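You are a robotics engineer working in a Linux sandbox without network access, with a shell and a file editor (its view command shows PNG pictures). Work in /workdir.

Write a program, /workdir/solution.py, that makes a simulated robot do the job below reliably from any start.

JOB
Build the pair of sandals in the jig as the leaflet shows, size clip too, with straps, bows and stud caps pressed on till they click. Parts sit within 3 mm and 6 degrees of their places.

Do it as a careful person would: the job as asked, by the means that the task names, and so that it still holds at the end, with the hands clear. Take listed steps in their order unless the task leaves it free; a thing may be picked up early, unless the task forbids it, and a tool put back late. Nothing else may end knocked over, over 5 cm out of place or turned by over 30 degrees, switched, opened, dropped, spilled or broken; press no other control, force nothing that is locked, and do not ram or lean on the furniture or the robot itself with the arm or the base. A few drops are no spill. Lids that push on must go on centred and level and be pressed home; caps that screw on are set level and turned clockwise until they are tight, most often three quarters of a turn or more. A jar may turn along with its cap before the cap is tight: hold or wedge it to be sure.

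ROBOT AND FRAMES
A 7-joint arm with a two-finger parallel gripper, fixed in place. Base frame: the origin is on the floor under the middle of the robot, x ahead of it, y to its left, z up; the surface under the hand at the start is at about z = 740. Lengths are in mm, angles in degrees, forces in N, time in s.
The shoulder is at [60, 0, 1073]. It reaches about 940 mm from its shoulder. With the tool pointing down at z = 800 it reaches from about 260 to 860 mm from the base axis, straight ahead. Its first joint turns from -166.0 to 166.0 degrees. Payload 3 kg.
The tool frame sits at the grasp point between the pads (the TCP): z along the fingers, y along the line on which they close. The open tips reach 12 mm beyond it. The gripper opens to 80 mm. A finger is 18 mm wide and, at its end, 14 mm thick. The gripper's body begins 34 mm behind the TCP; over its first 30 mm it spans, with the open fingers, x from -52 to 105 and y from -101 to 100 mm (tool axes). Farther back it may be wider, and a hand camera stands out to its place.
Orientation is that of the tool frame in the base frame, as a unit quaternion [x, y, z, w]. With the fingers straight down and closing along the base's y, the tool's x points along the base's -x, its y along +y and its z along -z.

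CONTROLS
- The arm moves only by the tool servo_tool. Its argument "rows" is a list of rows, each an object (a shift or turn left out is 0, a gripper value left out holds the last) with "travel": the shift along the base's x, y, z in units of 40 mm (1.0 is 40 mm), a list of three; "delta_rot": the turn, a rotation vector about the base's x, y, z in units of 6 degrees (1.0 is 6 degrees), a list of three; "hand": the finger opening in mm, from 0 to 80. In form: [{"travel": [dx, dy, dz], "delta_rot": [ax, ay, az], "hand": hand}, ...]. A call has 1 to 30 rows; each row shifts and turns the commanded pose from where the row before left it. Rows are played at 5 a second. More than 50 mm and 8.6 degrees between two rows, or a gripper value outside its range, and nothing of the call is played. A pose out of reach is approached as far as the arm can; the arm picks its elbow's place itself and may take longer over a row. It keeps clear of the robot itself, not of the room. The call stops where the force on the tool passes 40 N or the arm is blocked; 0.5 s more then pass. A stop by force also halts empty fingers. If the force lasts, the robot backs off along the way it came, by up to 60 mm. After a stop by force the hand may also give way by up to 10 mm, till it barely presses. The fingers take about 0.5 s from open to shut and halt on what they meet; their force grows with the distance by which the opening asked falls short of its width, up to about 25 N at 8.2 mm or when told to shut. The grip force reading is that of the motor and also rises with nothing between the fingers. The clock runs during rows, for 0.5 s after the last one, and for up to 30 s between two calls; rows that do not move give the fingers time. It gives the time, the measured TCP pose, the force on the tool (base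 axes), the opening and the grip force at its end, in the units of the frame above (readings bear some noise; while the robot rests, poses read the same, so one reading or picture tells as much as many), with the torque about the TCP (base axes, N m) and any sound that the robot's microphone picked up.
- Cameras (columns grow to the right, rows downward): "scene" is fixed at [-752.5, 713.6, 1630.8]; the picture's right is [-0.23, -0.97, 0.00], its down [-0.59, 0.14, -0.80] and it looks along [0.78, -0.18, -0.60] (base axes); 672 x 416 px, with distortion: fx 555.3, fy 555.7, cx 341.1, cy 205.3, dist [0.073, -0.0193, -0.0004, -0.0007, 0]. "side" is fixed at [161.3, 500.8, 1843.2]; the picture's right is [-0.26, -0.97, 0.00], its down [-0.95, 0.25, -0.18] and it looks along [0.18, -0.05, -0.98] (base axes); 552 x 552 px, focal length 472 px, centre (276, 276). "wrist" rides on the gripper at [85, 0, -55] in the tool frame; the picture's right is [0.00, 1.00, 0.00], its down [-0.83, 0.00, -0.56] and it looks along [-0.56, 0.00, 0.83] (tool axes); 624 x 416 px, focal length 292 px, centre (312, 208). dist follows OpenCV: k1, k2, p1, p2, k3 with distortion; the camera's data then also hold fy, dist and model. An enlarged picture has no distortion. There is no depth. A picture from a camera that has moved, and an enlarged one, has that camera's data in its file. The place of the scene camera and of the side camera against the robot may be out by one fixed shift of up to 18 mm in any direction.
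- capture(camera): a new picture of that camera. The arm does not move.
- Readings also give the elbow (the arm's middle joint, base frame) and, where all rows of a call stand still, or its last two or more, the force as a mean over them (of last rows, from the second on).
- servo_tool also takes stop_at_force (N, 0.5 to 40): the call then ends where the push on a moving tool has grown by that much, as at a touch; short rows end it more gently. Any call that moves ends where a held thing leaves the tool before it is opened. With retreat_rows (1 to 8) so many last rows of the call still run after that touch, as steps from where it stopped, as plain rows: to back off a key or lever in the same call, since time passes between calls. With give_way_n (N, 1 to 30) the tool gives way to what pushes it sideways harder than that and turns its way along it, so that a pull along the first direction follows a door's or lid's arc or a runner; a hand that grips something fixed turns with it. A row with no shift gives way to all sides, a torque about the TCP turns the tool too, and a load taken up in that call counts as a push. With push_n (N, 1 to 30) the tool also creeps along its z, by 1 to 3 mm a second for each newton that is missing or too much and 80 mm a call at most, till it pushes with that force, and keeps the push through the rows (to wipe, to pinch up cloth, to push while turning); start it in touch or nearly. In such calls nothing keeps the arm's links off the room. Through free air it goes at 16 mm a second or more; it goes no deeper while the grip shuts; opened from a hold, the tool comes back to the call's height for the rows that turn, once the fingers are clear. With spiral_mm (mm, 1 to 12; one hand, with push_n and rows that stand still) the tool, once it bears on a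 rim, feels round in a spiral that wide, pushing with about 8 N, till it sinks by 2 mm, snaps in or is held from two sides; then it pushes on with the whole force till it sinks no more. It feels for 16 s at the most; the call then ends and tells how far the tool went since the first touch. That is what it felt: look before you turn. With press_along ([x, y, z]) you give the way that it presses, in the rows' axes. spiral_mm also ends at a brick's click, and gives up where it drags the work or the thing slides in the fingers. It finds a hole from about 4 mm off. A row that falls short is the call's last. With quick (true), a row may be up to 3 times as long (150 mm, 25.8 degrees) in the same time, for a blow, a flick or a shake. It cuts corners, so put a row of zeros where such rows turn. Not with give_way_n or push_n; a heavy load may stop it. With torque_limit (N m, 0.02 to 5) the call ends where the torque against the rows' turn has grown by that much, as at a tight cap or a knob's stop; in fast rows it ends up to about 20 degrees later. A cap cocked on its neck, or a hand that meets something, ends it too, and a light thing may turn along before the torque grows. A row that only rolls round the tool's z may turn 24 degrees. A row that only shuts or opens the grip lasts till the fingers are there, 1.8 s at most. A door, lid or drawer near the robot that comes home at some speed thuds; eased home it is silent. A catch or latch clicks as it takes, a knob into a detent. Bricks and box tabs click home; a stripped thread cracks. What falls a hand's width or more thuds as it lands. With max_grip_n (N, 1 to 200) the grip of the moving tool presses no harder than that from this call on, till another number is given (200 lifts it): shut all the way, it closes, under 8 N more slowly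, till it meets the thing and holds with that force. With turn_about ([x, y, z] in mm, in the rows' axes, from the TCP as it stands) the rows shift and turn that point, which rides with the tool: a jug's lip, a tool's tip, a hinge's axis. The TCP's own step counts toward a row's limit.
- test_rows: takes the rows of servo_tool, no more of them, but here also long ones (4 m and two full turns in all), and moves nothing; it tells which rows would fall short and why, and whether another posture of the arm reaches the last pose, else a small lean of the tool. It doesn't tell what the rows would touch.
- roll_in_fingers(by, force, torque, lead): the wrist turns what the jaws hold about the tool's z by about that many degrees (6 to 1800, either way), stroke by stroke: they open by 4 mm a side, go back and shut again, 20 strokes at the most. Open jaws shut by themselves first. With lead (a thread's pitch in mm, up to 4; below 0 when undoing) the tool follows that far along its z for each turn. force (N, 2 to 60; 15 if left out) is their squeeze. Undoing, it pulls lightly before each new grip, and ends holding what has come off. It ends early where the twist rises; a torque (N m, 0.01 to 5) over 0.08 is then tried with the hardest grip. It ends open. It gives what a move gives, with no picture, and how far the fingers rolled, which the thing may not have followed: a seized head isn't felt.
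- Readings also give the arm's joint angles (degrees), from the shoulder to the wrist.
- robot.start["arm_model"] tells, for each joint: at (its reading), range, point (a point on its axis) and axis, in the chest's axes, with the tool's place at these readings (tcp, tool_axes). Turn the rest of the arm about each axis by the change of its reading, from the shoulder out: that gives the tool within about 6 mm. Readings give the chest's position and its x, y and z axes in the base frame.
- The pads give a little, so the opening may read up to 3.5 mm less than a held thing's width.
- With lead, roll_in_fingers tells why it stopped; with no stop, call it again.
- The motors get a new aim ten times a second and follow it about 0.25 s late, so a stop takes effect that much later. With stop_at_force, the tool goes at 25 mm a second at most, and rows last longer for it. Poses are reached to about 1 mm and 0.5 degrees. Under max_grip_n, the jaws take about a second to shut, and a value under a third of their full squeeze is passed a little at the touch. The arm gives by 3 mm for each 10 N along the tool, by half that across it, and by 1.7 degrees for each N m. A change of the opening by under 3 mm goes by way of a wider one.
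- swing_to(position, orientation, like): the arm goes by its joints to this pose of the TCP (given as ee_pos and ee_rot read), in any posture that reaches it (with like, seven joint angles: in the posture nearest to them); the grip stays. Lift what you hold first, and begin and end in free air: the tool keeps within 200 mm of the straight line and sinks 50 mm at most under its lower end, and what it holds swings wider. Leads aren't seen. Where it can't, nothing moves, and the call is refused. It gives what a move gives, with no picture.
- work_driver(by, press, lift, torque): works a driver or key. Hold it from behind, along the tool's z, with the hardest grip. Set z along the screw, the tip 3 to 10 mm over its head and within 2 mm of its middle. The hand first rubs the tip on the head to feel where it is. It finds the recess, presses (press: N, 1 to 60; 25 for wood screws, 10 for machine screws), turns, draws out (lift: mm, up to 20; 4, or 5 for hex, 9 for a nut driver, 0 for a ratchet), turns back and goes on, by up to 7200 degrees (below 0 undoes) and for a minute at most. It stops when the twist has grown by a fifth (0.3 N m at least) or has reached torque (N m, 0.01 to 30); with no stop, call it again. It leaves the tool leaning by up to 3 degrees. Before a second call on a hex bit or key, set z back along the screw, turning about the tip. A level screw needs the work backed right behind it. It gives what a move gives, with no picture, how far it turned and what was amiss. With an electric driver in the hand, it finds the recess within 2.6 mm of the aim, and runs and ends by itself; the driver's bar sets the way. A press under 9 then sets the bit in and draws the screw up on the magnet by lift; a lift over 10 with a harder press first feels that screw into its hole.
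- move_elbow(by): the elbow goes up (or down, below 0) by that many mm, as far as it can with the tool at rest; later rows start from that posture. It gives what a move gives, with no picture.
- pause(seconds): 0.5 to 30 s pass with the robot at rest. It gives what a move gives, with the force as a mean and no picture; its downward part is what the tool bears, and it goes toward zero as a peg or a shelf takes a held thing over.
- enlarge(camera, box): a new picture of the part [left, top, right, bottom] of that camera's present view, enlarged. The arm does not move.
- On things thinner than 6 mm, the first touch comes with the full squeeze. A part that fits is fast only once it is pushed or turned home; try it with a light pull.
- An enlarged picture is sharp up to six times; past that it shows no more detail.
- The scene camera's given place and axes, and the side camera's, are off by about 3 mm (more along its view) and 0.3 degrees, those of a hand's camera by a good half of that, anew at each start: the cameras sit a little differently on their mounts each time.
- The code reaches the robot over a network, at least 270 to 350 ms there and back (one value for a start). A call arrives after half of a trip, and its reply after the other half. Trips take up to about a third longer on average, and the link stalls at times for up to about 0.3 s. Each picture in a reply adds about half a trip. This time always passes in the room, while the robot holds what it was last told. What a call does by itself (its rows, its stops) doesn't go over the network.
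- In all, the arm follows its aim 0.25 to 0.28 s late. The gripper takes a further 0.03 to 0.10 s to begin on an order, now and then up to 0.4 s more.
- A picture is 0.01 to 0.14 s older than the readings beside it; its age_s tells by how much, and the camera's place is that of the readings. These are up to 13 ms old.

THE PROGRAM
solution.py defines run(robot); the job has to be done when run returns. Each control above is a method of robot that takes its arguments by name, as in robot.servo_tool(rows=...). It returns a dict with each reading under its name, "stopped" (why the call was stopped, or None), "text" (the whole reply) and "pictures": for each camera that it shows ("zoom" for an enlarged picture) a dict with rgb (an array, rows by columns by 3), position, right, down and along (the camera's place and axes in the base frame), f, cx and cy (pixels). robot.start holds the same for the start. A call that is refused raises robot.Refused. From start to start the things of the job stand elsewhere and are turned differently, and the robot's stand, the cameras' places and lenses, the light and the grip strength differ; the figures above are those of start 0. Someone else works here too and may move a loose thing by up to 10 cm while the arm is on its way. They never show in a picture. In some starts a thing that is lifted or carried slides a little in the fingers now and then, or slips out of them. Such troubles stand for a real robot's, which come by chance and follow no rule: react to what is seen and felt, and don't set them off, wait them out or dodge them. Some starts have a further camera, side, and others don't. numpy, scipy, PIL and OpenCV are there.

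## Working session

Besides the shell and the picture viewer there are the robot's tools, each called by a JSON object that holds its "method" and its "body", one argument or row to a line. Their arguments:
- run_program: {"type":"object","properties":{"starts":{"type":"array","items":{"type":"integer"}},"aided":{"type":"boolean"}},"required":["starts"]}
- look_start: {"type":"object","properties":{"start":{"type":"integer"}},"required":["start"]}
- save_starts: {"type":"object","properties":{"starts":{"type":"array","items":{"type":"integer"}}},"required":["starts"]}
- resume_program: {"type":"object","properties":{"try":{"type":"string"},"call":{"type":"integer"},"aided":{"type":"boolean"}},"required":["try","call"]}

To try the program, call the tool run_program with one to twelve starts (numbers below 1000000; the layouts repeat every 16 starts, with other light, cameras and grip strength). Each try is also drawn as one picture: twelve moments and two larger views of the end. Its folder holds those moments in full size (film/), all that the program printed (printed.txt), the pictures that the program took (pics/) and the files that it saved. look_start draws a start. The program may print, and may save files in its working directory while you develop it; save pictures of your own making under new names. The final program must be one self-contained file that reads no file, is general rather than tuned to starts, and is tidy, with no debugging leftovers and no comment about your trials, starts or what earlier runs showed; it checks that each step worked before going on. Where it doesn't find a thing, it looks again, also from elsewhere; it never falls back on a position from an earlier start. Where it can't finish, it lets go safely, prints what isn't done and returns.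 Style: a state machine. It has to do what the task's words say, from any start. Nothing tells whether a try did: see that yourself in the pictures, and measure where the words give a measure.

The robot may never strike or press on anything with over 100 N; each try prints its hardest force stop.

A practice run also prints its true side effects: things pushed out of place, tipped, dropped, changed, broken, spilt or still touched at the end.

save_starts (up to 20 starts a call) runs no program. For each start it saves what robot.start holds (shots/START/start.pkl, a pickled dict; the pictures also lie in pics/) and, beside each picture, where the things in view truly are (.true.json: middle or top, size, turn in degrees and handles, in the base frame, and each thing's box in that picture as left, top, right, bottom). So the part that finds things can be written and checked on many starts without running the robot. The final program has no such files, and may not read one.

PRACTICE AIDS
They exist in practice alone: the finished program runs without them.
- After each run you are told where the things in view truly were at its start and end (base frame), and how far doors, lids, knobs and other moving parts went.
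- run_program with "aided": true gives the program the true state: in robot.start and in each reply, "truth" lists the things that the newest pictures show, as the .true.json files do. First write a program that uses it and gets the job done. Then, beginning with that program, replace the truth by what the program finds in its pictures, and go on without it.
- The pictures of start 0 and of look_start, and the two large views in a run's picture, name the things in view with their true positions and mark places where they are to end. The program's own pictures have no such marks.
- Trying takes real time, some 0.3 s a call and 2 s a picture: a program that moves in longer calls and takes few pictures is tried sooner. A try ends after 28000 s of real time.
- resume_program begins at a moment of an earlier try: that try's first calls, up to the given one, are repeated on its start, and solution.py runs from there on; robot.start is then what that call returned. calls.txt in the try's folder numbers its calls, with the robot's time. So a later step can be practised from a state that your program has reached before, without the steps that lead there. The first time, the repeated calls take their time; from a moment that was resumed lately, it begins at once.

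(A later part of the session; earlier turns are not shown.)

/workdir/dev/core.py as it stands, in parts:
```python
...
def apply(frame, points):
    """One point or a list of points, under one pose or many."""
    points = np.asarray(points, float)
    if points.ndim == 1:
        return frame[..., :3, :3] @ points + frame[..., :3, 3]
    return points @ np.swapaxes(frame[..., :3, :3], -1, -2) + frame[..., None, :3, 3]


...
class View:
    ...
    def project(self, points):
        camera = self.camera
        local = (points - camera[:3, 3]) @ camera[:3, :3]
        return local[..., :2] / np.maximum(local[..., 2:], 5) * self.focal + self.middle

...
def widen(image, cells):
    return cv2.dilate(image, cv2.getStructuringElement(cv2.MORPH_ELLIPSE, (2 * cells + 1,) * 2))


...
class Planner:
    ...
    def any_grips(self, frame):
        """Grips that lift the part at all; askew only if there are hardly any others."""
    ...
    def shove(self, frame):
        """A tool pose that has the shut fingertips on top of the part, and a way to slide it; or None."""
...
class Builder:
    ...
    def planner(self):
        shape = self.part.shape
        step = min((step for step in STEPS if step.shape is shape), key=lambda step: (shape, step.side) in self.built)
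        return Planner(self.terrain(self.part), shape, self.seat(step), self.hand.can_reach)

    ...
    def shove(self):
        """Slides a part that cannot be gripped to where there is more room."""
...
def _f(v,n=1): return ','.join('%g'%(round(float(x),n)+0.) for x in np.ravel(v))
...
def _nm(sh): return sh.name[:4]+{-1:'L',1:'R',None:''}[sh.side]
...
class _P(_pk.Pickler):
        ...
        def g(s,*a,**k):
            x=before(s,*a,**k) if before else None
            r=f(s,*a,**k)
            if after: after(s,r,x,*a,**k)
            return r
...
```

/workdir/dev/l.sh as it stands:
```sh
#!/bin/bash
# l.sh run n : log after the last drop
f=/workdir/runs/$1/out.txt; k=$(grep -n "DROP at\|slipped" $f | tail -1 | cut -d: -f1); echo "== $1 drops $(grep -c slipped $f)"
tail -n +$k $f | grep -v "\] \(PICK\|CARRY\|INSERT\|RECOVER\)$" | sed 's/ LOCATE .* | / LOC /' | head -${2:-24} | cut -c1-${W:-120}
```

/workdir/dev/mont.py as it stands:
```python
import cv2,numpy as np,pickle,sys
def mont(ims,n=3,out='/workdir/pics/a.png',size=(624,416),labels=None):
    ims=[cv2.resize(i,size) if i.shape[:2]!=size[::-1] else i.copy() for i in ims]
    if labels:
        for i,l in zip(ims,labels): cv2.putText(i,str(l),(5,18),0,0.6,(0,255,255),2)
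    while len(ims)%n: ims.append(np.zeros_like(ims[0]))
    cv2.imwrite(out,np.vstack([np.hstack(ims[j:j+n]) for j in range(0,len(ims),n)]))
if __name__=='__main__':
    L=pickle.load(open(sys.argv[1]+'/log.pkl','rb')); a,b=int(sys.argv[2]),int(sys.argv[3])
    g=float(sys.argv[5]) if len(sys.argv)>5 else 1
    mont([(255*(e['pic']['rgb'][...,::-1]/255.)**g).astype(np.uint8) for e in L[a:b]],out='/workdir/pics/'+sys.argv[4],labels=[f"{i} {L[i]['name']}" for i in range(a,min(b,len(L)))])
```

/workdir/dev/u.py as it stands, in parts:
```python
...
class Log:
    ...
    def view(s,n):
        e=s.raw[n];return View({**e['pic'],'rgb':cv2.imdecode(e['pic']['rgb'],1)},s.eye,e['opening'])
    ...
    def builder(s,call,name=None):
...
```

{"method": "run_program", "body": {
  "starts": [64,65,66,67,68,69],
  "aided": true
}}

```text
start 64: the program ran to its end; ended at 2476 s after 1314 calls; force stops 0; side effects: none; picture: runs/035_start64/film.png
truly, at the start (base frame, mm): rubber outsole middle [377.0, 278.0, 772.0], turned -51.0 degrees; cork midsole middle [43.0, 601.0, 766.0], turned -44.0 degrees; pink footbed middle [490.0, 138.0, 762.0], turned -51.0 degrees; rubber outsole middle [107.0, 539.0, 772.0], turned -44.0 degrees; cork midsole middle [434.0, 208.0, 766.0], turned -51.0 degrees; pink footbed middle [-23.0, 664.0, 762.0], turned -44.0 degrees; size clip middle [171.0, 356.0, 747.0], turned 12.0 degrees; heel strap middle [341.0, 639.0, 748.0], turned 24.0 degrees; instep strap middle [165.0, 698.0, 774.0], turned -45.0 degrees; toe strap middle [281.0, 817.0, 762.0], turned -109.0 degrees; pink bow middle [-26.0, 514.0, 745.0], turned -176.0 degrees; gold stud cap middle [-103.0, 587.0, 746.0], turned -131.0 degrees; heel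 strap middle [703.0, 394.0, 748.0], turned -115.0 degrees; instep strap middle [525.0, 337.0, 774.0], turned -45.0 degrees; toe strap middle [533.0, 435.0, 762.0], turned -71.0 degrees; pink bow middle [460.0, 513.0, 745.0], turned -60.0 degrees
truly, at the end (base frame, mm): rubber outsole middle [264.0, 501.0, 764.0], turned -45.0 degrees; cork midsole middle [264.0, 502.0, 765.0], turned -45.0 degrees; pink footbed middle [264.0, 501.0, 773.0], turned -45.0 degrees; rubber outsole middle [331.0, 432.0, 764.0], turned -46.0 degrees; cork midsole middle [331.0, 431.0, 765.0], turned -46.0 degrees; pink footbed middle [331.0, 432.0, 773.0], turned -46.0 degrees; size clip middle [210.0, 449.0, 810.0], turned 135.0 degrees; heel strap middle [224.0, 463.0, 788.0], turned -46.0 degrees; instep strap middle [262.0, 500.0, 790.0], turned -45.0 degrees; toe strap middle [356.0, 456.0, 784.0], turned -47.0 degrees; pink bow middle [289.0, 526.0, 808.0], turned 135.0 degrees; gold stud cap middle [329.0, 430.0, 821.0], turned 19.0 degrees; heel strap middle [291.0, 393.0, 788.0], turned -46.0 degrees; instep strap middle [329.0, 430.0, 790.0], turned -45.0 degrees; toe strap middle [289.0, 526.0, 784.0], turned 135.0 degrees; pink bow middle [356.0, 456.0, 808.0], turned -46.0 degrees
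Both sandals are built.

start 65: the program ran to its end; ended at 2734 s after 1456 calls; force stops 0; side effects: none; picture: runs/035_start65/film.png
truly, at the start (base frame, mm): rubber outsole middle [630.0, 85.0, 772.0], turned -41.0 degrees; cork midsole middle [339.0, 379.0, 766.0], turned -39.0 degrees; pink footbed middle [766.0, -33.0, 762.0], turned -41.0 degrees; rubber outsole middle [409.0, 323.0, 772.0], turned -39.0 degrees; cork midsole middle [698.0, 27.0, 766.0], turned -41.0 degrees; pink footbed middle [269.0, 435.0, 762.0], turned -39.0 degrees; size clip middle [658.0, 365.0, 747.0], turned -45.0 degrees; heel strap middle [527.0, 507.0, 748.0], turned -78.0 degrees; instep strap middle [448.0, 486.0, 774.0], turned -45.0 degrees; toe strap middle [611.0, 460.0, 762.0], turned 146.0 degrees; pink bow middle [455.0, 168.0, 745.0], turned -120.0 degrees; gold stud cap middle [262.0, 305.0, 746.0], turned -100.0 degrees; heel strap middle [728.0, 258.0, 750.0], turned -172.0 degrees; instep strap middle [808.0, 125.0, 774.0], turned -45.0 degrees; toe strap middle [893.0, 190.0, 762.0], turned 23.0 degrees; pink bow middle [663.0, -90.0, 745.0], turned 107.0 degrees
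truly, at the end (base frame, mm): rubber outsole middle [546.0, 287.0, 764.0], turned -45.0 degrees; cork midsole middle [545.0, 287.0, 765.0], turned -45.0 degrees; pink footbed middle [546.0, 287.0, 773.0], turned -45.0 degrees; rubber outsole middle [613.0, 222.0, 764.0], turned -45.0 degrees; cork midsole middle [613.0, 222.0, 765.0], turned -45.0 degrees; pink footbed middle [613.0, 222.0, 773.0], turned -45.0 degrees; size clip middle [658.0, 365.0, 747.0], turned -45.0 degrees; heel strap middle [506.0, 248.0, 788.0], turned -45.0 degrees; instep strap middle [544.0, 286.0, 790.0], turned -45.0 degrees; toe strap middle [570.0, 312.0, 784.0], turned -45.0 degrees; pink bow middle [526.0, 258.0, 781.0], turned -154.0 degrees; gold stud cap middle [262.0, 305.0, 746.0], turned -100.0 degrees; heel strap middle [574.0, 182.0, 788.0], turned -45.0 degrees; instep strap middle [612.0, 220.0, 790.0], turned -45.0 degrees; toe strap middle [638.0, 246.0, 784.0], turned 135.0 degrees; pink bow middle [570.0, 312.0, 808.0], turned 135.0 degrees
Not done: right bow, left stud cap, right stud cap, left size clip

start 66: the program ran to its end; ended at 938 s after 598 calls; force stops 0; side effects: none; picture: runs/035_start66/film.png
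truly, at the start (base frame, mm): rubber outsole middle [650.0, 194.0, 772.0], turned -50.0 degrees; cork midsole middle [314.0, 547.0, 766.0], turned -44.0 degrees; pink footbed middle [767.0, 56.0, 762.0], turned -50.0 degrees; rubber outsole middle [379.0, 485.0, 772.0], turned -44.0 degrees; cork midsole middle [709.0, 125.0, 766.0], turned -50.0 degrees; pink footbed middle [248.0, 609.0, 762.0], turned -44.0 degrees; size clip middle [701.0, 541.0, 747.0], turned 15.0 degrees; heel strap middle [509.0, 671.0, 748.0], turned -74.0 degrees; instep strap middle [451.0, 630.0, 774.0], turned -44.0 degrees; toe strap middle [257.0, 428.0, 762.0], turned 58.0 degrees; pink bow middle [485.0, 232.0, 745.0], turned -130.0 degrees; gold stud cap middle [598.0, 242.0, 746.0], turned -146.0 degrees; heel strap middle [818.0, 398.0, 748.0], turned 146.0 degrees; instep strap middle [792.0, 257.0, 774.0], turned -45.0 degrees; toe strap middle [875.0, 328.0, 762.0], turned -66.0 degrees; pink bow middle [409.0, 385.0, 745.0], turned 75.0 degrees
truly, at the end (base frame, mm): rubber outsole middle [547.0, 430.0, 764.0], turned -45.0 degrees; cork midsole middle [547.0, 430.0, 765.0], turned -45.0 degrees; pink footbed middle [547.0, 430.0, 773.0], turned -45.0 degrees; rubber outsole middle [615.0, 362.0, 764.0], turned -45.0 degrees; cork midsole middle [615.0, 362.0, 765.0], turned -45.0 degrees; pink footbed middle [548.0, 442.0, 778.0], turned -44.0 degrees; size clip middle [701.0, 541.0, 747.0], turned 15.0 degrees; heel strap middle [509.0, 671.0, 748.0], turned -74.0 degrees; instep strap middle [451.0, 630.0, 774.0], turned -44.0 degrees; toe strap middle [257.0, 428.0, 762.0], turned 58.0 degrees; pink bow middle [485.0, 232.0, 745.0], turned -130.0 degrees;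 gold stud cap middle [598.0, 242.0, 746.0], turned -146.0 degrees; heel strap middle [818.0, 398.0, 748.0], turned 146.0 degrees; instep strap middle [792.0, 257.0, 774.0], turned -45.0 degrees; toe strap middle [875.0, 328.0, 762.0], turned -66.0 degrees; pink bow middle [409.0, 385.0, 745.0], turned 75.0 degrees
Not done: right footbed, left toe strap, right toe strap, left instep strap, right instep strap, left heel strap, right heel strap, left bow, right bow, left stud cap, right stud cap, left size clip

start 67: the program ran to its end; ended at 1678 s after 915 calls; force stops 0; side effects: none; picture: runs/035_start67/film.png
truly, at the start (base frame, mm): rubber outsole middle [538.0, 320.0, 772.0], turned -44.0 degrees; cork midsole middle [182.0, 594.0, 766.0], turned -43.0 degrees; pink footbed middle [668.0, 195.0, 762.0], turned -44.0 degrees; rubber outsole middle [248.0, 534.0, 772.0], turned -43.0 degrees; cork midsole middle [603.0, 258.0, 766.0], turned -44.0 degrees; pink footbed middle [116.0, 655.0, 762.0], turned -43.0 degrees; size clip middle [476.0, 238.0, 747.0], turned 115.0 degrees; heel strap middle [383.0, 713.0, 748.0], turned 134.0 degrees; instep strap middle [298.0, 726.0, 774.0], turned -46.0 degrees; toe strap middle [499.0, 699.0, 762.0], turned 155.0 degrees; pink bow middle [411.0, 322.0, 745.0], turned -37.0 degrees; gold stud cap middle [309.0, 402.0, 746.0], turned -149.0 degrees; heel strap middle [679.0, 507.0, 748.0], turned -117.0 degrees; instep strap middle [721.0, 370.0, 774.0], turned -44.0 degrees; toe strap middle [744.0, 438.0, 762.0], turned -10.0 degrees; pink bow middle [349.0, 356.0, 745.0], turned 113.0 degrees
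truly, at the end (base frame, mm): rubber outsole middle [440.0, 535.0, 764.0], turned -45.0 degrees; cork midsole middle [440.0, 534.0, 765.0], turned -45.0 degrees; pink footbed middle [440.0, 534.0, 773.0], turned -45.0 degrees; rubber outsole middle [507.0, 468.0, 764.0], turned -44.0 degrees; cork midsole middle [507.0, 467.0, 765.0], turned -44.0 degrees; pink footbed middle [506.0, 467.0, 773.0], turned -44.0 degrees; size clip middle [476.0, 238.0, 747.0], turned 115.0 degrees; heel strap middle [400.0, 495.0, 788.0], turned -45.0 degrees; instep strap middle [438.0, 533.0, 790.0], turned -45.0 degrees; toe strap middle [464.0, 559.0, 784.0], turned 135.0 degrees; pink bow middle [464.0, 559.0, 808.0], turned -45.0 degrees; gold stud cap middle [309.0, 402.0, 746.0], turned -149.0 degrees; heel strap middle [468.0, 428.0, 788.0], turned -44.0 degrees; instep strap middle [505.0, 466.0, 790.0], turned -44.0 degrees; toe strap middle [531.0, 492.0, 784.0], turned -44.0 degrees; pink bow middle [401.0, 448.0, 760.0], turned 115.0 degrees
Not done: right bow, left stud cap, right stud cap, left size clip

start 68: the program ran to its end; ended at 1998 s after 998 calls; force stops 0; side effects: none; picture: runs/035_start68/film.png
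truly, at the start (base frame, mm): rubber outsole middle [528.0, 330.0, 772.0], turned -44.0 degrees; cork midsole middle [218.0, 628.0, 766.0], turned -47.0 degrees; pink footbed middle [657.0, 205.0, 762.0], turned -44.0 degrees; rubber outsole middle [279.0, 563.0, 772.0], turned -47.0 degrees; cork midsole middle [592.0, 268.0, 766.0], turned -44.0 degrees; pink footbed middle [156.0, 694.0, 762.0], turned -47.0 degrees; size clip middle [417.0, 249.0, 747.0], turned -127.0 degrees; heel strap middle [375.0, 814.0, 748.0], turned 44.0 degrees; instep strap middle [340.0, 714.0, 774.0], turned -48.0 degrees; toe strap middle [337.0, 415.0, 762.0], turned -56.0 degrees; pink bow middle [571.0, 609.0, 745.0], turned -67.0 degrees; gold stud cap middle [159.0, 515.0, 746.0], turned 118.0 degrees; heel strap middle [701.0, 461.0, 748.0], turned -44.0 degrees; instep strap middle [710.0, 361.0, 774.0], turned -44.0 degrees; toe strap middle [504.0, 179.0, 762.0], turned -133.0 degrees; pink bow middle [416.0, 358.0, 745.0], turned -85.0 degrees
truly, at the end (base frame, mm): rubber outsole middle [439.0, 535.0, 764.0], turned -45.0 degrees; cork midsole middle [439.0, 535.0, 765.0], turned -45.0 degrees; pink footbed middle [438.0, 535.0, 773.0], turned -45.0 degrees; rubber outsole middle [508.0, 467.0, 764.0], turned -45.0 degrees; cork midsole middle [508.0, 466.0, 765.0], turned -45.0 degrees; pink footbed middle [508.0, 466.0, 773.0], turned -45.0 degrees; size clip middle [417.0, 249.0, 747.0], turned -127.0 degrees; heel strap middle [399.0, 496.0, 788.0], turned -45.0 degrees; instep strap middle [437.0, 534.0, 790.0], turned -45.0 degrees; toe strap middle [533.0, 491.0, 784.0], turned 135.0 degrees; pink bow middle [571.0, 609.0, 745.0], turned -67.0 degrees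; gold stud cap middle [159.0, 515.0, 746.0], turned 118.0 degrees; heel strap middle [470.0, 490.0, 774.0], turned -57.0 degrees; instep strap middle [507.0, 465.0, 790.0], turned -45.0 degrees; toe strap middle [463.0, 560.0, 784.0], turned -45.0 degrees; pink bow middle [349.0, 372.0, 745.0], turned -40.0 degrees
Not done: right heel strap, left bow, right bow, left stud cap, right stud cap, left size clip

start 69: the program ran to its end; ended at 2128 s after 1118 calls; force stops 0; side effects: none; picture: runs/035_start69/film.png
truly, at the start (base frame, mm): rubber outsole middle [581.0, 204.0, 772.0], turned -45.0 degrees; cork midsole middle [285.0, 519.0, 766.0], turned -43.0 degrees; pink footbed middle [708.0, 76.0, 762.0], turned -45.0 degrees; rubber outsole middle [351.0, 458.0, 772.0], turned -43.0 degrees; cork midsole middle [644.0, 140.0, 766.0], turned -45.0 degrees; pink footbed middle [219.0, 580.0, 762.0], turned -43.0 degrees; size clip middle [584.0, 484.0, 747.0], turned -130.0 degrees; heel strap middle [358.0, 799.0, 748.0], turned -116.0 degrees; instep strap middle [377.0, 627.0, 774.0], turned -45.0 degrees; toe strap middle [591.0, 554.0, 762.0], turned 163.0 degrees; pink bow middle [471.0, 620.0, 745.0], turned -79.0 degrees; gold stud cap middle [564.0, 54.0, 746.0], turned 2.0 degrees; heel strap middle [679.0, 437.0, 748.0], turned -46.0 degrees; instep strap middle [721.0, 272.0, 774.0], turned -45.0 degrees; toe strap middle [879.0, 329.0, 762.0], turned -72.0 degrees; pink bow middle [360.0, 229.0, 745.0], turned -96.0 degrees
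truly, at the end (base frame, mm): rubber outsole middle [475.0, 429.0, 764.0], turned -46.0 degrees; cork midsole middle [475.0, 429.0, 765.0], turned -46.0 degrees; pink footbed middle [475.0, 429.0, 773.0], turned -46.0 degrees; rubber outsole middle [544.0, 363.0, 764.0], turned -44.0 degrees; cork midsole middle [544.0, 363.0, 765.0], turned -44.0 degrees; pink footbed middle [544.0, 363.0, 773.0], turned -44.0 degrees; size clip middle [514.0, 385.0, 760.0], turned -156.0 degrees; heel strap middle [506.0, 323.0, 788.0], turned -45.0 degrees; instep strap middle [473.0, 428.0, 790.0], turned -46.0 degrees; toe strap middle [500.0, 453.0, 784.0], turned 134.0 degrees; pink bow middle [500.0, 453.0, 808.0], turned -46.0 degrees; gold stud cap middle [543.0, 361.0, 821.0], turned 39.0 degrees; heel strap middle [435.0, 391.0, 788.0], turned -46.0 degrees; instep strap middle [543.0, 361.0, 790.0], turned -43.0 degrees; toe strap middle [568.0, 388.0, 784.0], turned 136.0 degrees; pink bow middle [568.0, 388.0, 808.0], turned -45.0 degrees
Not done: left size clip
```

```bash
cd /workdir; for r in 65 66 67 68 69; do W=150 dev/l.sh 035_start$r 22 | grep -v "grip None"; done; grep -c slipped runs/035_start64/out.txt
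```

```text
== 035_start65 drops 8
!! carry: the part slipped from the fingers
[c1081 v287] SURVEY
  bow(303,-184,6) bow(-36,-30,42) size(-22,134,7) stud(-259,-189,6)t90 stud(-122,-204,5)t90 
[c1102 v297] LOC bow try 2 1334s
  -> bow -35.4,-29.7,36.1/38.5,0,0  bow:0.63 
!! There is no way to grip the bow as it lies.
[c1108 v300] LOC bow try 3 1341s
  -> bow -35.3,-29.6,36.1/-141.3,0,0.1  bow:0.57 
!! There is no way to grip the bow as it lies.
[c1114 v303] SHOVE
!! shove ('-44,-35,61', '-8,-14,0')
[c1121 v303] LOC bow try 4 1360s
  -> bow -43.4,-37.9,36.2/-131.6,0,0  bow:0.61 
!! There is no way to grip the bow as it lies.
[c1128 v306] SHOVE
!! shove ('-51,-49,61', '8,14,0')
[c1136 v306] LOC bow try 5 1380s
  -> bow -38.1,-28.1,36.2/48.7,0,0  bow:0.61 
== 035_start66 drops 1
!! carry: the part slipped from the fingers
[c234 v66] SURVEY
  heel(167,170,8)t49 heel(-245,145,7)t49 toe (-250,-206,23) toe (257,161,22) inst(-257,75,34) inst(248,51,34) bow(49,-183,6) bow(-113,-129,6) stud(-16
[c255 v76] SURVEY
  heel(167,170,8)t49 heel(-245,145,7)t49 toe (-250,-206,23) toe (257,161,22) inst(-257,75,34) inst(248,51,34) bow(49,-183,6) bow(-113,-129,6) stud(-16
[c275 v86] SURVEY
  heel(167,170,8)t49 heel(-245,145,7)t49 toe (-250,-206,23) toe (257,161,22) inst(-257,75,34) inst(248,51,34) bow(49,-183,6) bow(-113,-129,6) stud(-16
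[c295 v96] SURVEY
  heel(167,170,8)t49 heel(-245,145,7)t49 toe (-250,-206,23) toe (257,161,22) inst(-257,75,34) inst(248,51,34) bow(49,-183,6) bow(-113,-129,6) stud(-16
[c315 v106] SURVEY
  heel(167,170,8)t49 heel(-245,145,7)t49 toe (-250,-206,23) toe (257,161,22) inst(-257,75,34) inst(248,51,34) bow(49,-183,6) bow(-113,-129,6) stud(-16
[c335 v116] SURVEY
  heel(167,170,8)t49 heel(-245,145,7)t49 toe (-250,-206,23) toe (257,161,22) inst(-257,75,34) inst(248,51,34) bow(49,-183,6) bow(-113,-129,6) stud(-16
[c355 v126] SURVEY
  heel(167,170,8)t49 heel(-245,145,7)t49 toe (-250,-206,23) toe (257,161,22) inst(-257,75,34) inst(248,51,34) bow(49,-183,6) bow(-113,-129,6) stud(-16
[c375 v136] SURVEY
  heel(167,170,8)t49 heel(-245,145,7)t49 toe (-250,-206,23) toe (257,161,22) inst(-257,75,34) inst(248,51,34) bow(49,-183,6) bow(-113,-129,6) stud(-16
[c395 v146] SURVEY
  heel(167,170,8)t49 heel(-245,145,7)t49 toe (-250,-206,23) toe (257,161,22) inst(-257,75,34) inst(248,51,34) bow(49,-183,6) bow(-113,-129,6) stud(-16
[c415 v156] SURVEY
  heel(167,170,8)t49 heel(-245,145,7)t49 toe (-250,-206,23) toe (257,161,22) inst(-257,75,34) inst(248,51,34) bow(49,-183,6) bow(-113,-129,6) stud(-16
[c435 v166] SURVEY
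== 035_start67 drops 3
!! carry: the part slipped from the fingers
[c720 v182] SURVEY
  bow(83,-172,5) bow(-13,-90,21) size(188,-185,7) stud(-57,-146,6) stud(-46,-187,5)t90 
[c741 v192] LOC bow try 2 1019s
  -> bow -13,-89.5,15.1/160,0,0  bow:0.85 
!! There is no way to grip the bow as it lies.
[c747 v195] LOC bow try 3 1025s
  -> bow -12.8,-89.6,15.1/-20,-0.1,0.1  bow:0.85 
!! There is no way to grip the bow as it lies.
[c753 v198] SHOVE
!! shove None
[c753 v198] LOC bow try 4 1034s
  -> bow -12.9,-89.6,15.2/-20.3,0,0  bow:0.83 
!! There is no way to grip the bow as it lies.
[c759 v201] SHOVE
!! shove None
[c759 v201] LOC bow try 5 1045s
  -> bow -13,-89.8,15.2/159.9,0.1,0  bow:0.87 
== 035_start68 drops 3
!! carry: the part slipped from the fingers
[c654 v169] SURVEY
  heel(-290,151,7)t49 toe (-480,80,22)t138 bow(-7,144,5) bow(4,-180,5) size(139,-219,7) stud(203,-203,6) stud(-232,-214,5) 
[c675 v179] LOC heel strap try 2 968s
  -> heel -319.6,151.7,2.7/89.1,49.1,-0.1  toe :0.25 inst:0.19 heel:0.87 
  grip cost 22 hold 2 pad 0,4 lean 24 strain 6 VIA 1s
[c694 v183] LAY_DOWN
  v183 in hand 0.16/0.79 moved -4.7,0,0.8/-0.3,-3.1,-0.3 w 2.5 
[c704 v185] LOC heel strap try 3 997s
  -> heel -191.1,175.6,2.6/25.3,49.1,0  toe :0.29 inst:0.20 heel:0.87 
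  grip cost 2 hold 0 pad 0,4 lean 24 strain 0  1s
    c731 spiral [0.4, 0.7, -0.8] it sank and bears again, or is held fr F 0.4,-0.1,0.4 w 47.7
  press True 5-0 aim 0,-0.3,18.3/0,-0.1,0 end -1.3,-0.5,-0.1/-0.6,-0.6,-0.1
[c733 v191] VERIFY
  seen footL 0.75 -0.5,-1.6,-0.1/0.1,-0.1,-0.3 | heel 0.75 0.3,-0.2,0/-0.3,-0.2,-0.1
[c738 v193] LOC toe strap try 0 1042s
!! The toe strap is not where it was seen.
  -> toe  -465.1,77.4,38.3/90.6,41.9,172  toe :0.00 inst:0.00 heel:0.00 TRUTH d=271.9,-337.8,22 yaw -45.0 tilt 0
[c742 v195] SURVEY
  inst(-47,-61,15)t88 bow(-7,144,5) bow(4,-180,5) size(139,-219,7) stud(203,-203,6) stud(-232,-214,5) 
[c762 v205] LOC instep strap try 2 1087s
!! The instep strap is not where it was seen.
== 035_start69 drops 5
!! carry: the part slipped from the fingers
[c992 v263] SURVEY
  size(11,-4,22)t90 
[c1013 v273] LOC size clip try 2 1260s
  -> size 17.3,-6.3,20.2/-147.4,89.9,37.1  stud:0.51 size:0.78 
!! There is no way to grip the size clip as it lies.
[c1019 v276] LOC size clip try 3 1269s
  -> size 4.6,-1.7,20.7/176.5,89.9,-107.5  stud:0.54 size:0.84 
!! There is no way to grip the size clip as it lies.
[c1025 v279] SHOVE
!! shove None
[c1025 v279] LOC size clip try 4 1281s
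  -> size 17.3,-6.6,20.5/158.7,89.8,90.7  stud:0.52 size:0.79 
!! There is no way to grip the size clip as it lies.
[c1031 v282] SHOVE
!! shove None
[c1031 v282] LOC size clip try 5 1295s
  -> size 4.5,-1.8,20.4/137.3,89.9,-67.9  stud:0.48 size:0.79 
5
```

```bash
cd /workdir/dev && grep -n "DROP at\|slipped" ../runs/035_start6[4-9]/out.txt | grep -B1 -v DROP | grep -v "^--" | awk -F: '{print $1,$3}' | sed 's/..\/runs\///; s/\/out.txt//' | uniq -c | awk '$1>1' ; python3 - <<'E'
from u import *
ims=[]
for r,n in (('033_start56',187),('035_start65',297),('035_start67',192),('035_start69',273)):
    ims.append(Log(r).view(n).rgb[...,::-1][:,104:520].copy())
for r,ns,P in (('035_start66',(71,72),(548,442,778.)),('035_start68',(175,176),(470,490,774.))):
    L=Log(r)
    for n in ns:
        v=L.view(n); ims.append(cv2.getRectSubPix(v.rgb[...,::-1].copy(),(200,200),tuple(v.project(np.array(P)))))
mont(ims,4,size=(280,280))
E
```

```text
      2 035_start65 !! carry
      2 035_start65 !! carry
      2 035_start65 !! carry
      2 035_start68 !! carry
```

View /workdir/pics/a.png

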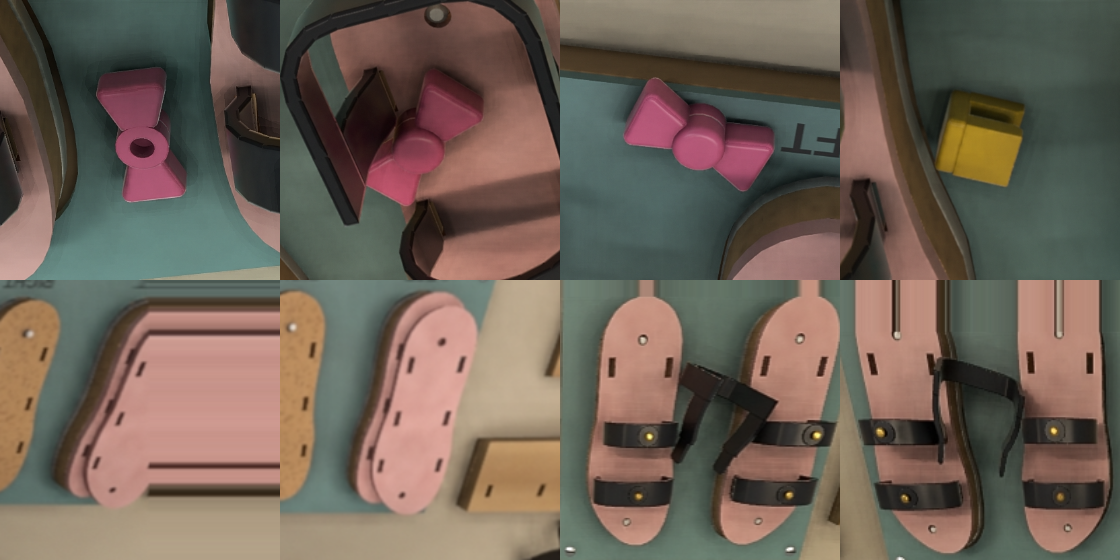

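```bash
cd /workdir/dev && cat > t_ti.py <<'E'
from u import *
for a in sys.argv[1:]:
    r,c=a.split(':'); L=Log(r); b=L.builder(int(c),'PICK'); p=b.part; J=b.bench.to_jig
    for cells,gap,ft in ((4,4,1),(2,2,1),(1,1,1),(1,1,0),(0,0,0)):
        P=b.planner(); T=P.terrain; T.roomy=widen(T.exact,cells); T.BODY_GAP=gap; T.tight=widen(T.exact,ft)
        G=P.any_grips(p.frame); sh=P.shove(p.frame); g=G and G[0]
        print(a,_nm(p.shape),(cells,gap,ft),'any',len(G),G and (round(g.cost),p.shape.holds.index(g.hold),'z',_f((J@g.tool)[:3,2]),'y',_f((J@g.tool)[:3,1])),'shove',sh and (_f(apply(J,sh[0][:3,3]),0),_f(J[:3,:3]@sh[0][:3,2]),_f(J[:3,:3]@sh[1],0)))
E
python3 t_ti.py 033_start56:697 035_start65:1108 035_start65:1128 035_start67:747 035_start69:1019; ls ../runs/032_start56/film | head -20
```

```text
033_start56:697 bow (4, 4, 1) any 0 [] shove ('3,61,40', '-0.2,-0.4,-0.9', '0,44,0')
033_start56:697 bow (2, 2, 1) any 0 [] shove ('3,48,39', '0.2,0,-1', '0,48,0')
033_start56:697 bow (1, 1, 1) any 4 (8, 0, 'z', '-0.1,0,-1', 'y', '0,-1,0') shove ('3,48,39', '0.2,0,-1', '0,48,0')
033_start56:697 bow (1, 1, 0) any 4 (8, 0, 'z', '-0.1,0,-1', 'y', '0,-1,0') shove ('1,42,39', '0,-0.2,-1', '0,48,0')
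033_start56:697 bow (0, 0, 0) any 14 (5, 0, 'z', '0,0,-1', 'y', '0,-1,0') shove ('1,42,39', '0,-0.2,-1', '0,48,0')
035_start65:1108 bow (4, 4, 1) any 0 [] shove None
035_start65:1108 bow (2, 2, 1) any 0 [] shove None
035_start65:1108 bow (1, 1, 1) any 0 [] shove None
035_start65:1108 bow (1, 1, 0) any 4 (15, 4, 'z', '0,0,-1', 'y', '-1,0.1,0') shove ('-40,-26,59', '0,0,-1', '31,8,0')
035_start65:1108 bow (0, 0, 0) any 4 (12, 4, 'z', '0,0,-1', 'y', '-1,0.1,0') shove ('-40,-26,59', '0,0,-1', '31,8,0')
035_start65:1128 bow (4, 4, 1) any 0 [] shove ('-51,-49,61', '-0.2,0,-1', '8,14,0')
035_start65:1128 bow (2, 2, 1) any 0 [] shove ('-51,-49,61', '-0.2,0,-1', '8,14,0')
035_start65:1128 bow (1, 1, 1) any 0 [] shove ('-51,-49,61', '-0.2,0,-1', '8,14,0')
035_start65:1128 bow (1, 1, 0) any 0 [] shove ('-45,-36,59', '0,0,-1', '-5,-19,0')
035_start65:1128 bow (0, 0, 0) any 0 [] shove ('-45,-36,59', '0,0,-1', '-5,-19,0')
035_start67:747 bow (4, 4, 1) any 0 [] shove None
035_start67:747 bow (2, 2, 1) any 0 [] shove None
035_start67:747 bow (1, 1, 1) any 0 [] shove ('-2,-98,40', '0.2,-0.1,-1', '0,-48,0')
035_start67:747 bow (1, 1, 0) any 0 [] shove ('-2,-98,40', '0.2,-0.1,-1', '0,-48,0')
035_start67:747 bow (0, 0, 0) any 6 (15, 3, 'z', '0,0.1,-1', 'y', '-1,-0.1,0') shove ('-4,-93,40', '0.2,-0.1,-1', '0,-48,0')
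035_start69:1019 size (4, 4, 1) any 0 [] shove None
035_start69:1019 size (2, 2, 1) any 0 [] shove None
035_start69:1019 size (1, 1, 1) any 0 [] shove None
035_start69:1019 size (1, 1, 0) any 0 [] shove None
035_start69:1019 size (0, 0, 0) any 0 [] shove ('2,-5,39', '-0.2,0,-1', '0,-24,0')
00_0s.png
01_40s.png
02_78s.png
03_139s.png
04_200s.png
05_280s.png
06_430s.png
07_592s.png
08_773s.png
09_907s.png
10_1061s.png
11_1232s.png
```

```bash
cd /workdir/dev && sed -i 's/\[::3\]/[::5]/' t_ng2.py && python3 t_ng2.py 035_start67:747 3 | cut -c1-150 | tail -31
```

```text
Hold(spin=135, point=(0, 0, 5.5), width=31.6, cost=8, seats=False, skew=0.0, cant=0.0, gap=1.3, leeway=7.0) strain 0.1 fing 31.1 body 30.6 fore -114.5
strain inf fing 59.2 body 140.6 z [ 0.08 -0.94 -0.34] x [-0.03  0.34 -0.94] 749,136,3,-178
strain 8.1 fing 57.1 body 129.7 z [ 0.08 -0.86 -0.5 ] x [-0.04  0.5  -0.87] 715,121,2,-178
strain 1.9 fing 54.7 body 107.0 z [ 0.07 -0.76 -0.64] x [-0.06  0.64 -0.77] 678,101,2,-178
strain 1.9 fing 52.3 body 81.6 z [ 0.06 -0.64 -0.77] x [-0.07  0.76 -0.64] 639,85,2,-178
strain 1.9 fing 49.8 body 63.0 z [ 0.04 -0.5  -0.87] x [-0.08  0.86 -0.5 ] 600,69,1,-178
strain 1.9 fing 47.6 body 44.9 z [ 0.03 -0.34 -0.94] x [-0.08  0.94 -0.34] 560,54,1,-178
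strain 1.9 fing 45.5 body 30.6 z [ 0.01 -0.17 -0.98] x [-0.09  0.98 -0.17] 522,39,1,-178
strain 1.8 fing 28.0 body 18.7 z [-0.  0. -1.] x [-0.09  1.    0.  ] 487,24,0,-177
strain 6.1 fing 5.3 body 18.0 z [-0.02  0.17 -0.98] x [-0.09  0.98  0.17] 457,8,3,-175
strain inf fing 56.3 body 16.9 z [-0.03  0.34 -0.94] x [-0.08  0.94  0.34] 436,-8,14,172
strain inf fing 56.9 body 13.7 z [-0.04  0.5  -0.87] x [-0.08  0.86  0.5 ] 420,-24,5,179
strain inf fing 55.0 body -21.5 z [-0.06  0.64 -0.77] x [-0.07  0.76  0.64] 417,-39,4,-180
strain inf fing 53.0 body -8.9 z [-0.07  0.76 -0.64] x [-0.06  0.64  0.77] 424,-54,4,-180
strain inf fing 51.0 body 3.4 z [-0.08  0.86 -0.5 ] x [-0.04  0.5   0.87] 441,-68,4,-179
strain inf fing 49.1 body 15.2 z [-0.08  0.94 -0.34] x [-0.03  0.34  0.94] 466,-80,4,-179
strain inf fing 50.0 body 59.1 z [-0.08  0.9  -0.42] x [ 0.04 -0.42 -0.91] 453,-74,4,1
strain inf fing 52.0 body 43.0 z [-0.07  0.82 -0.57] x [ 0.05 -0.57 -0.82] 431,-61,4,1
strain inf fing 54.0 body 25.1 z [-0.06  0.7  -0.71] x [ 0.06 -0.7  -0.71] 419,-47,4,0
strain inf fing 56.0 body 6.0 z [-0.05  0.57 -0.82] x [ 0.07 -0.82 -0.57] 417,-32,5,0
strain inf fing 57.9 body 14.2 z [-0.04  0.42 -0.91] x [ 0.08 -0.9  -0.42] 426,-16,7,-3
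strain inf fing 5.8 body 18.3 z [-0.02  0.26 -0.97] x [ 0.08 -0.96 -0.26] 485,1,66,61
strain 1.2 fing 19.1 body 18.2 z [-0.01  0.09 -1.  ] x [ 0.09 -0.99 -0.09] 471,16,1,3
strain 0.0 fing 36.6 body 20.4 z [ 0.01 -0.09 -1.  ] x [ 0.09 -0.99  0.09] 504,32,1,2
strain 0.0 fing 46.5 body 24.8 z [ 0.02 -0.26 -0.97] x [ 0.08 -0.96  0.26] 541,47,1,2
strain 0.0 fing 48.7 body 30.4 z [ 0.04 -0.42 -0.91] x [ 0.08 -0.9   0.42] 580,62,1,2
strain 0.0 fing 51.1 body 38.4 z [ 0.05 -0.57 -0.82] x [ 0.07 -0.82  0.57] 619,77,1,2
strain 0.0 fing 53.5 body 52.7 z [ 0.06 -0.7  -0.71] x [ 0.06 -0.7   0.71] 659,93,2,2
strain 1.4 fing 55.9 body 66.2 z [ 0.07 -0.82 -0.57] x [ 0.05 -0.57  0.82] 697,110,2,2
strain inf fing 58.1 body 80.8 z [ 0.08 -0.9  -0.42] x [ 0.04 -0.42  0.91] 732,132,2,2
[-209.  119.]
```

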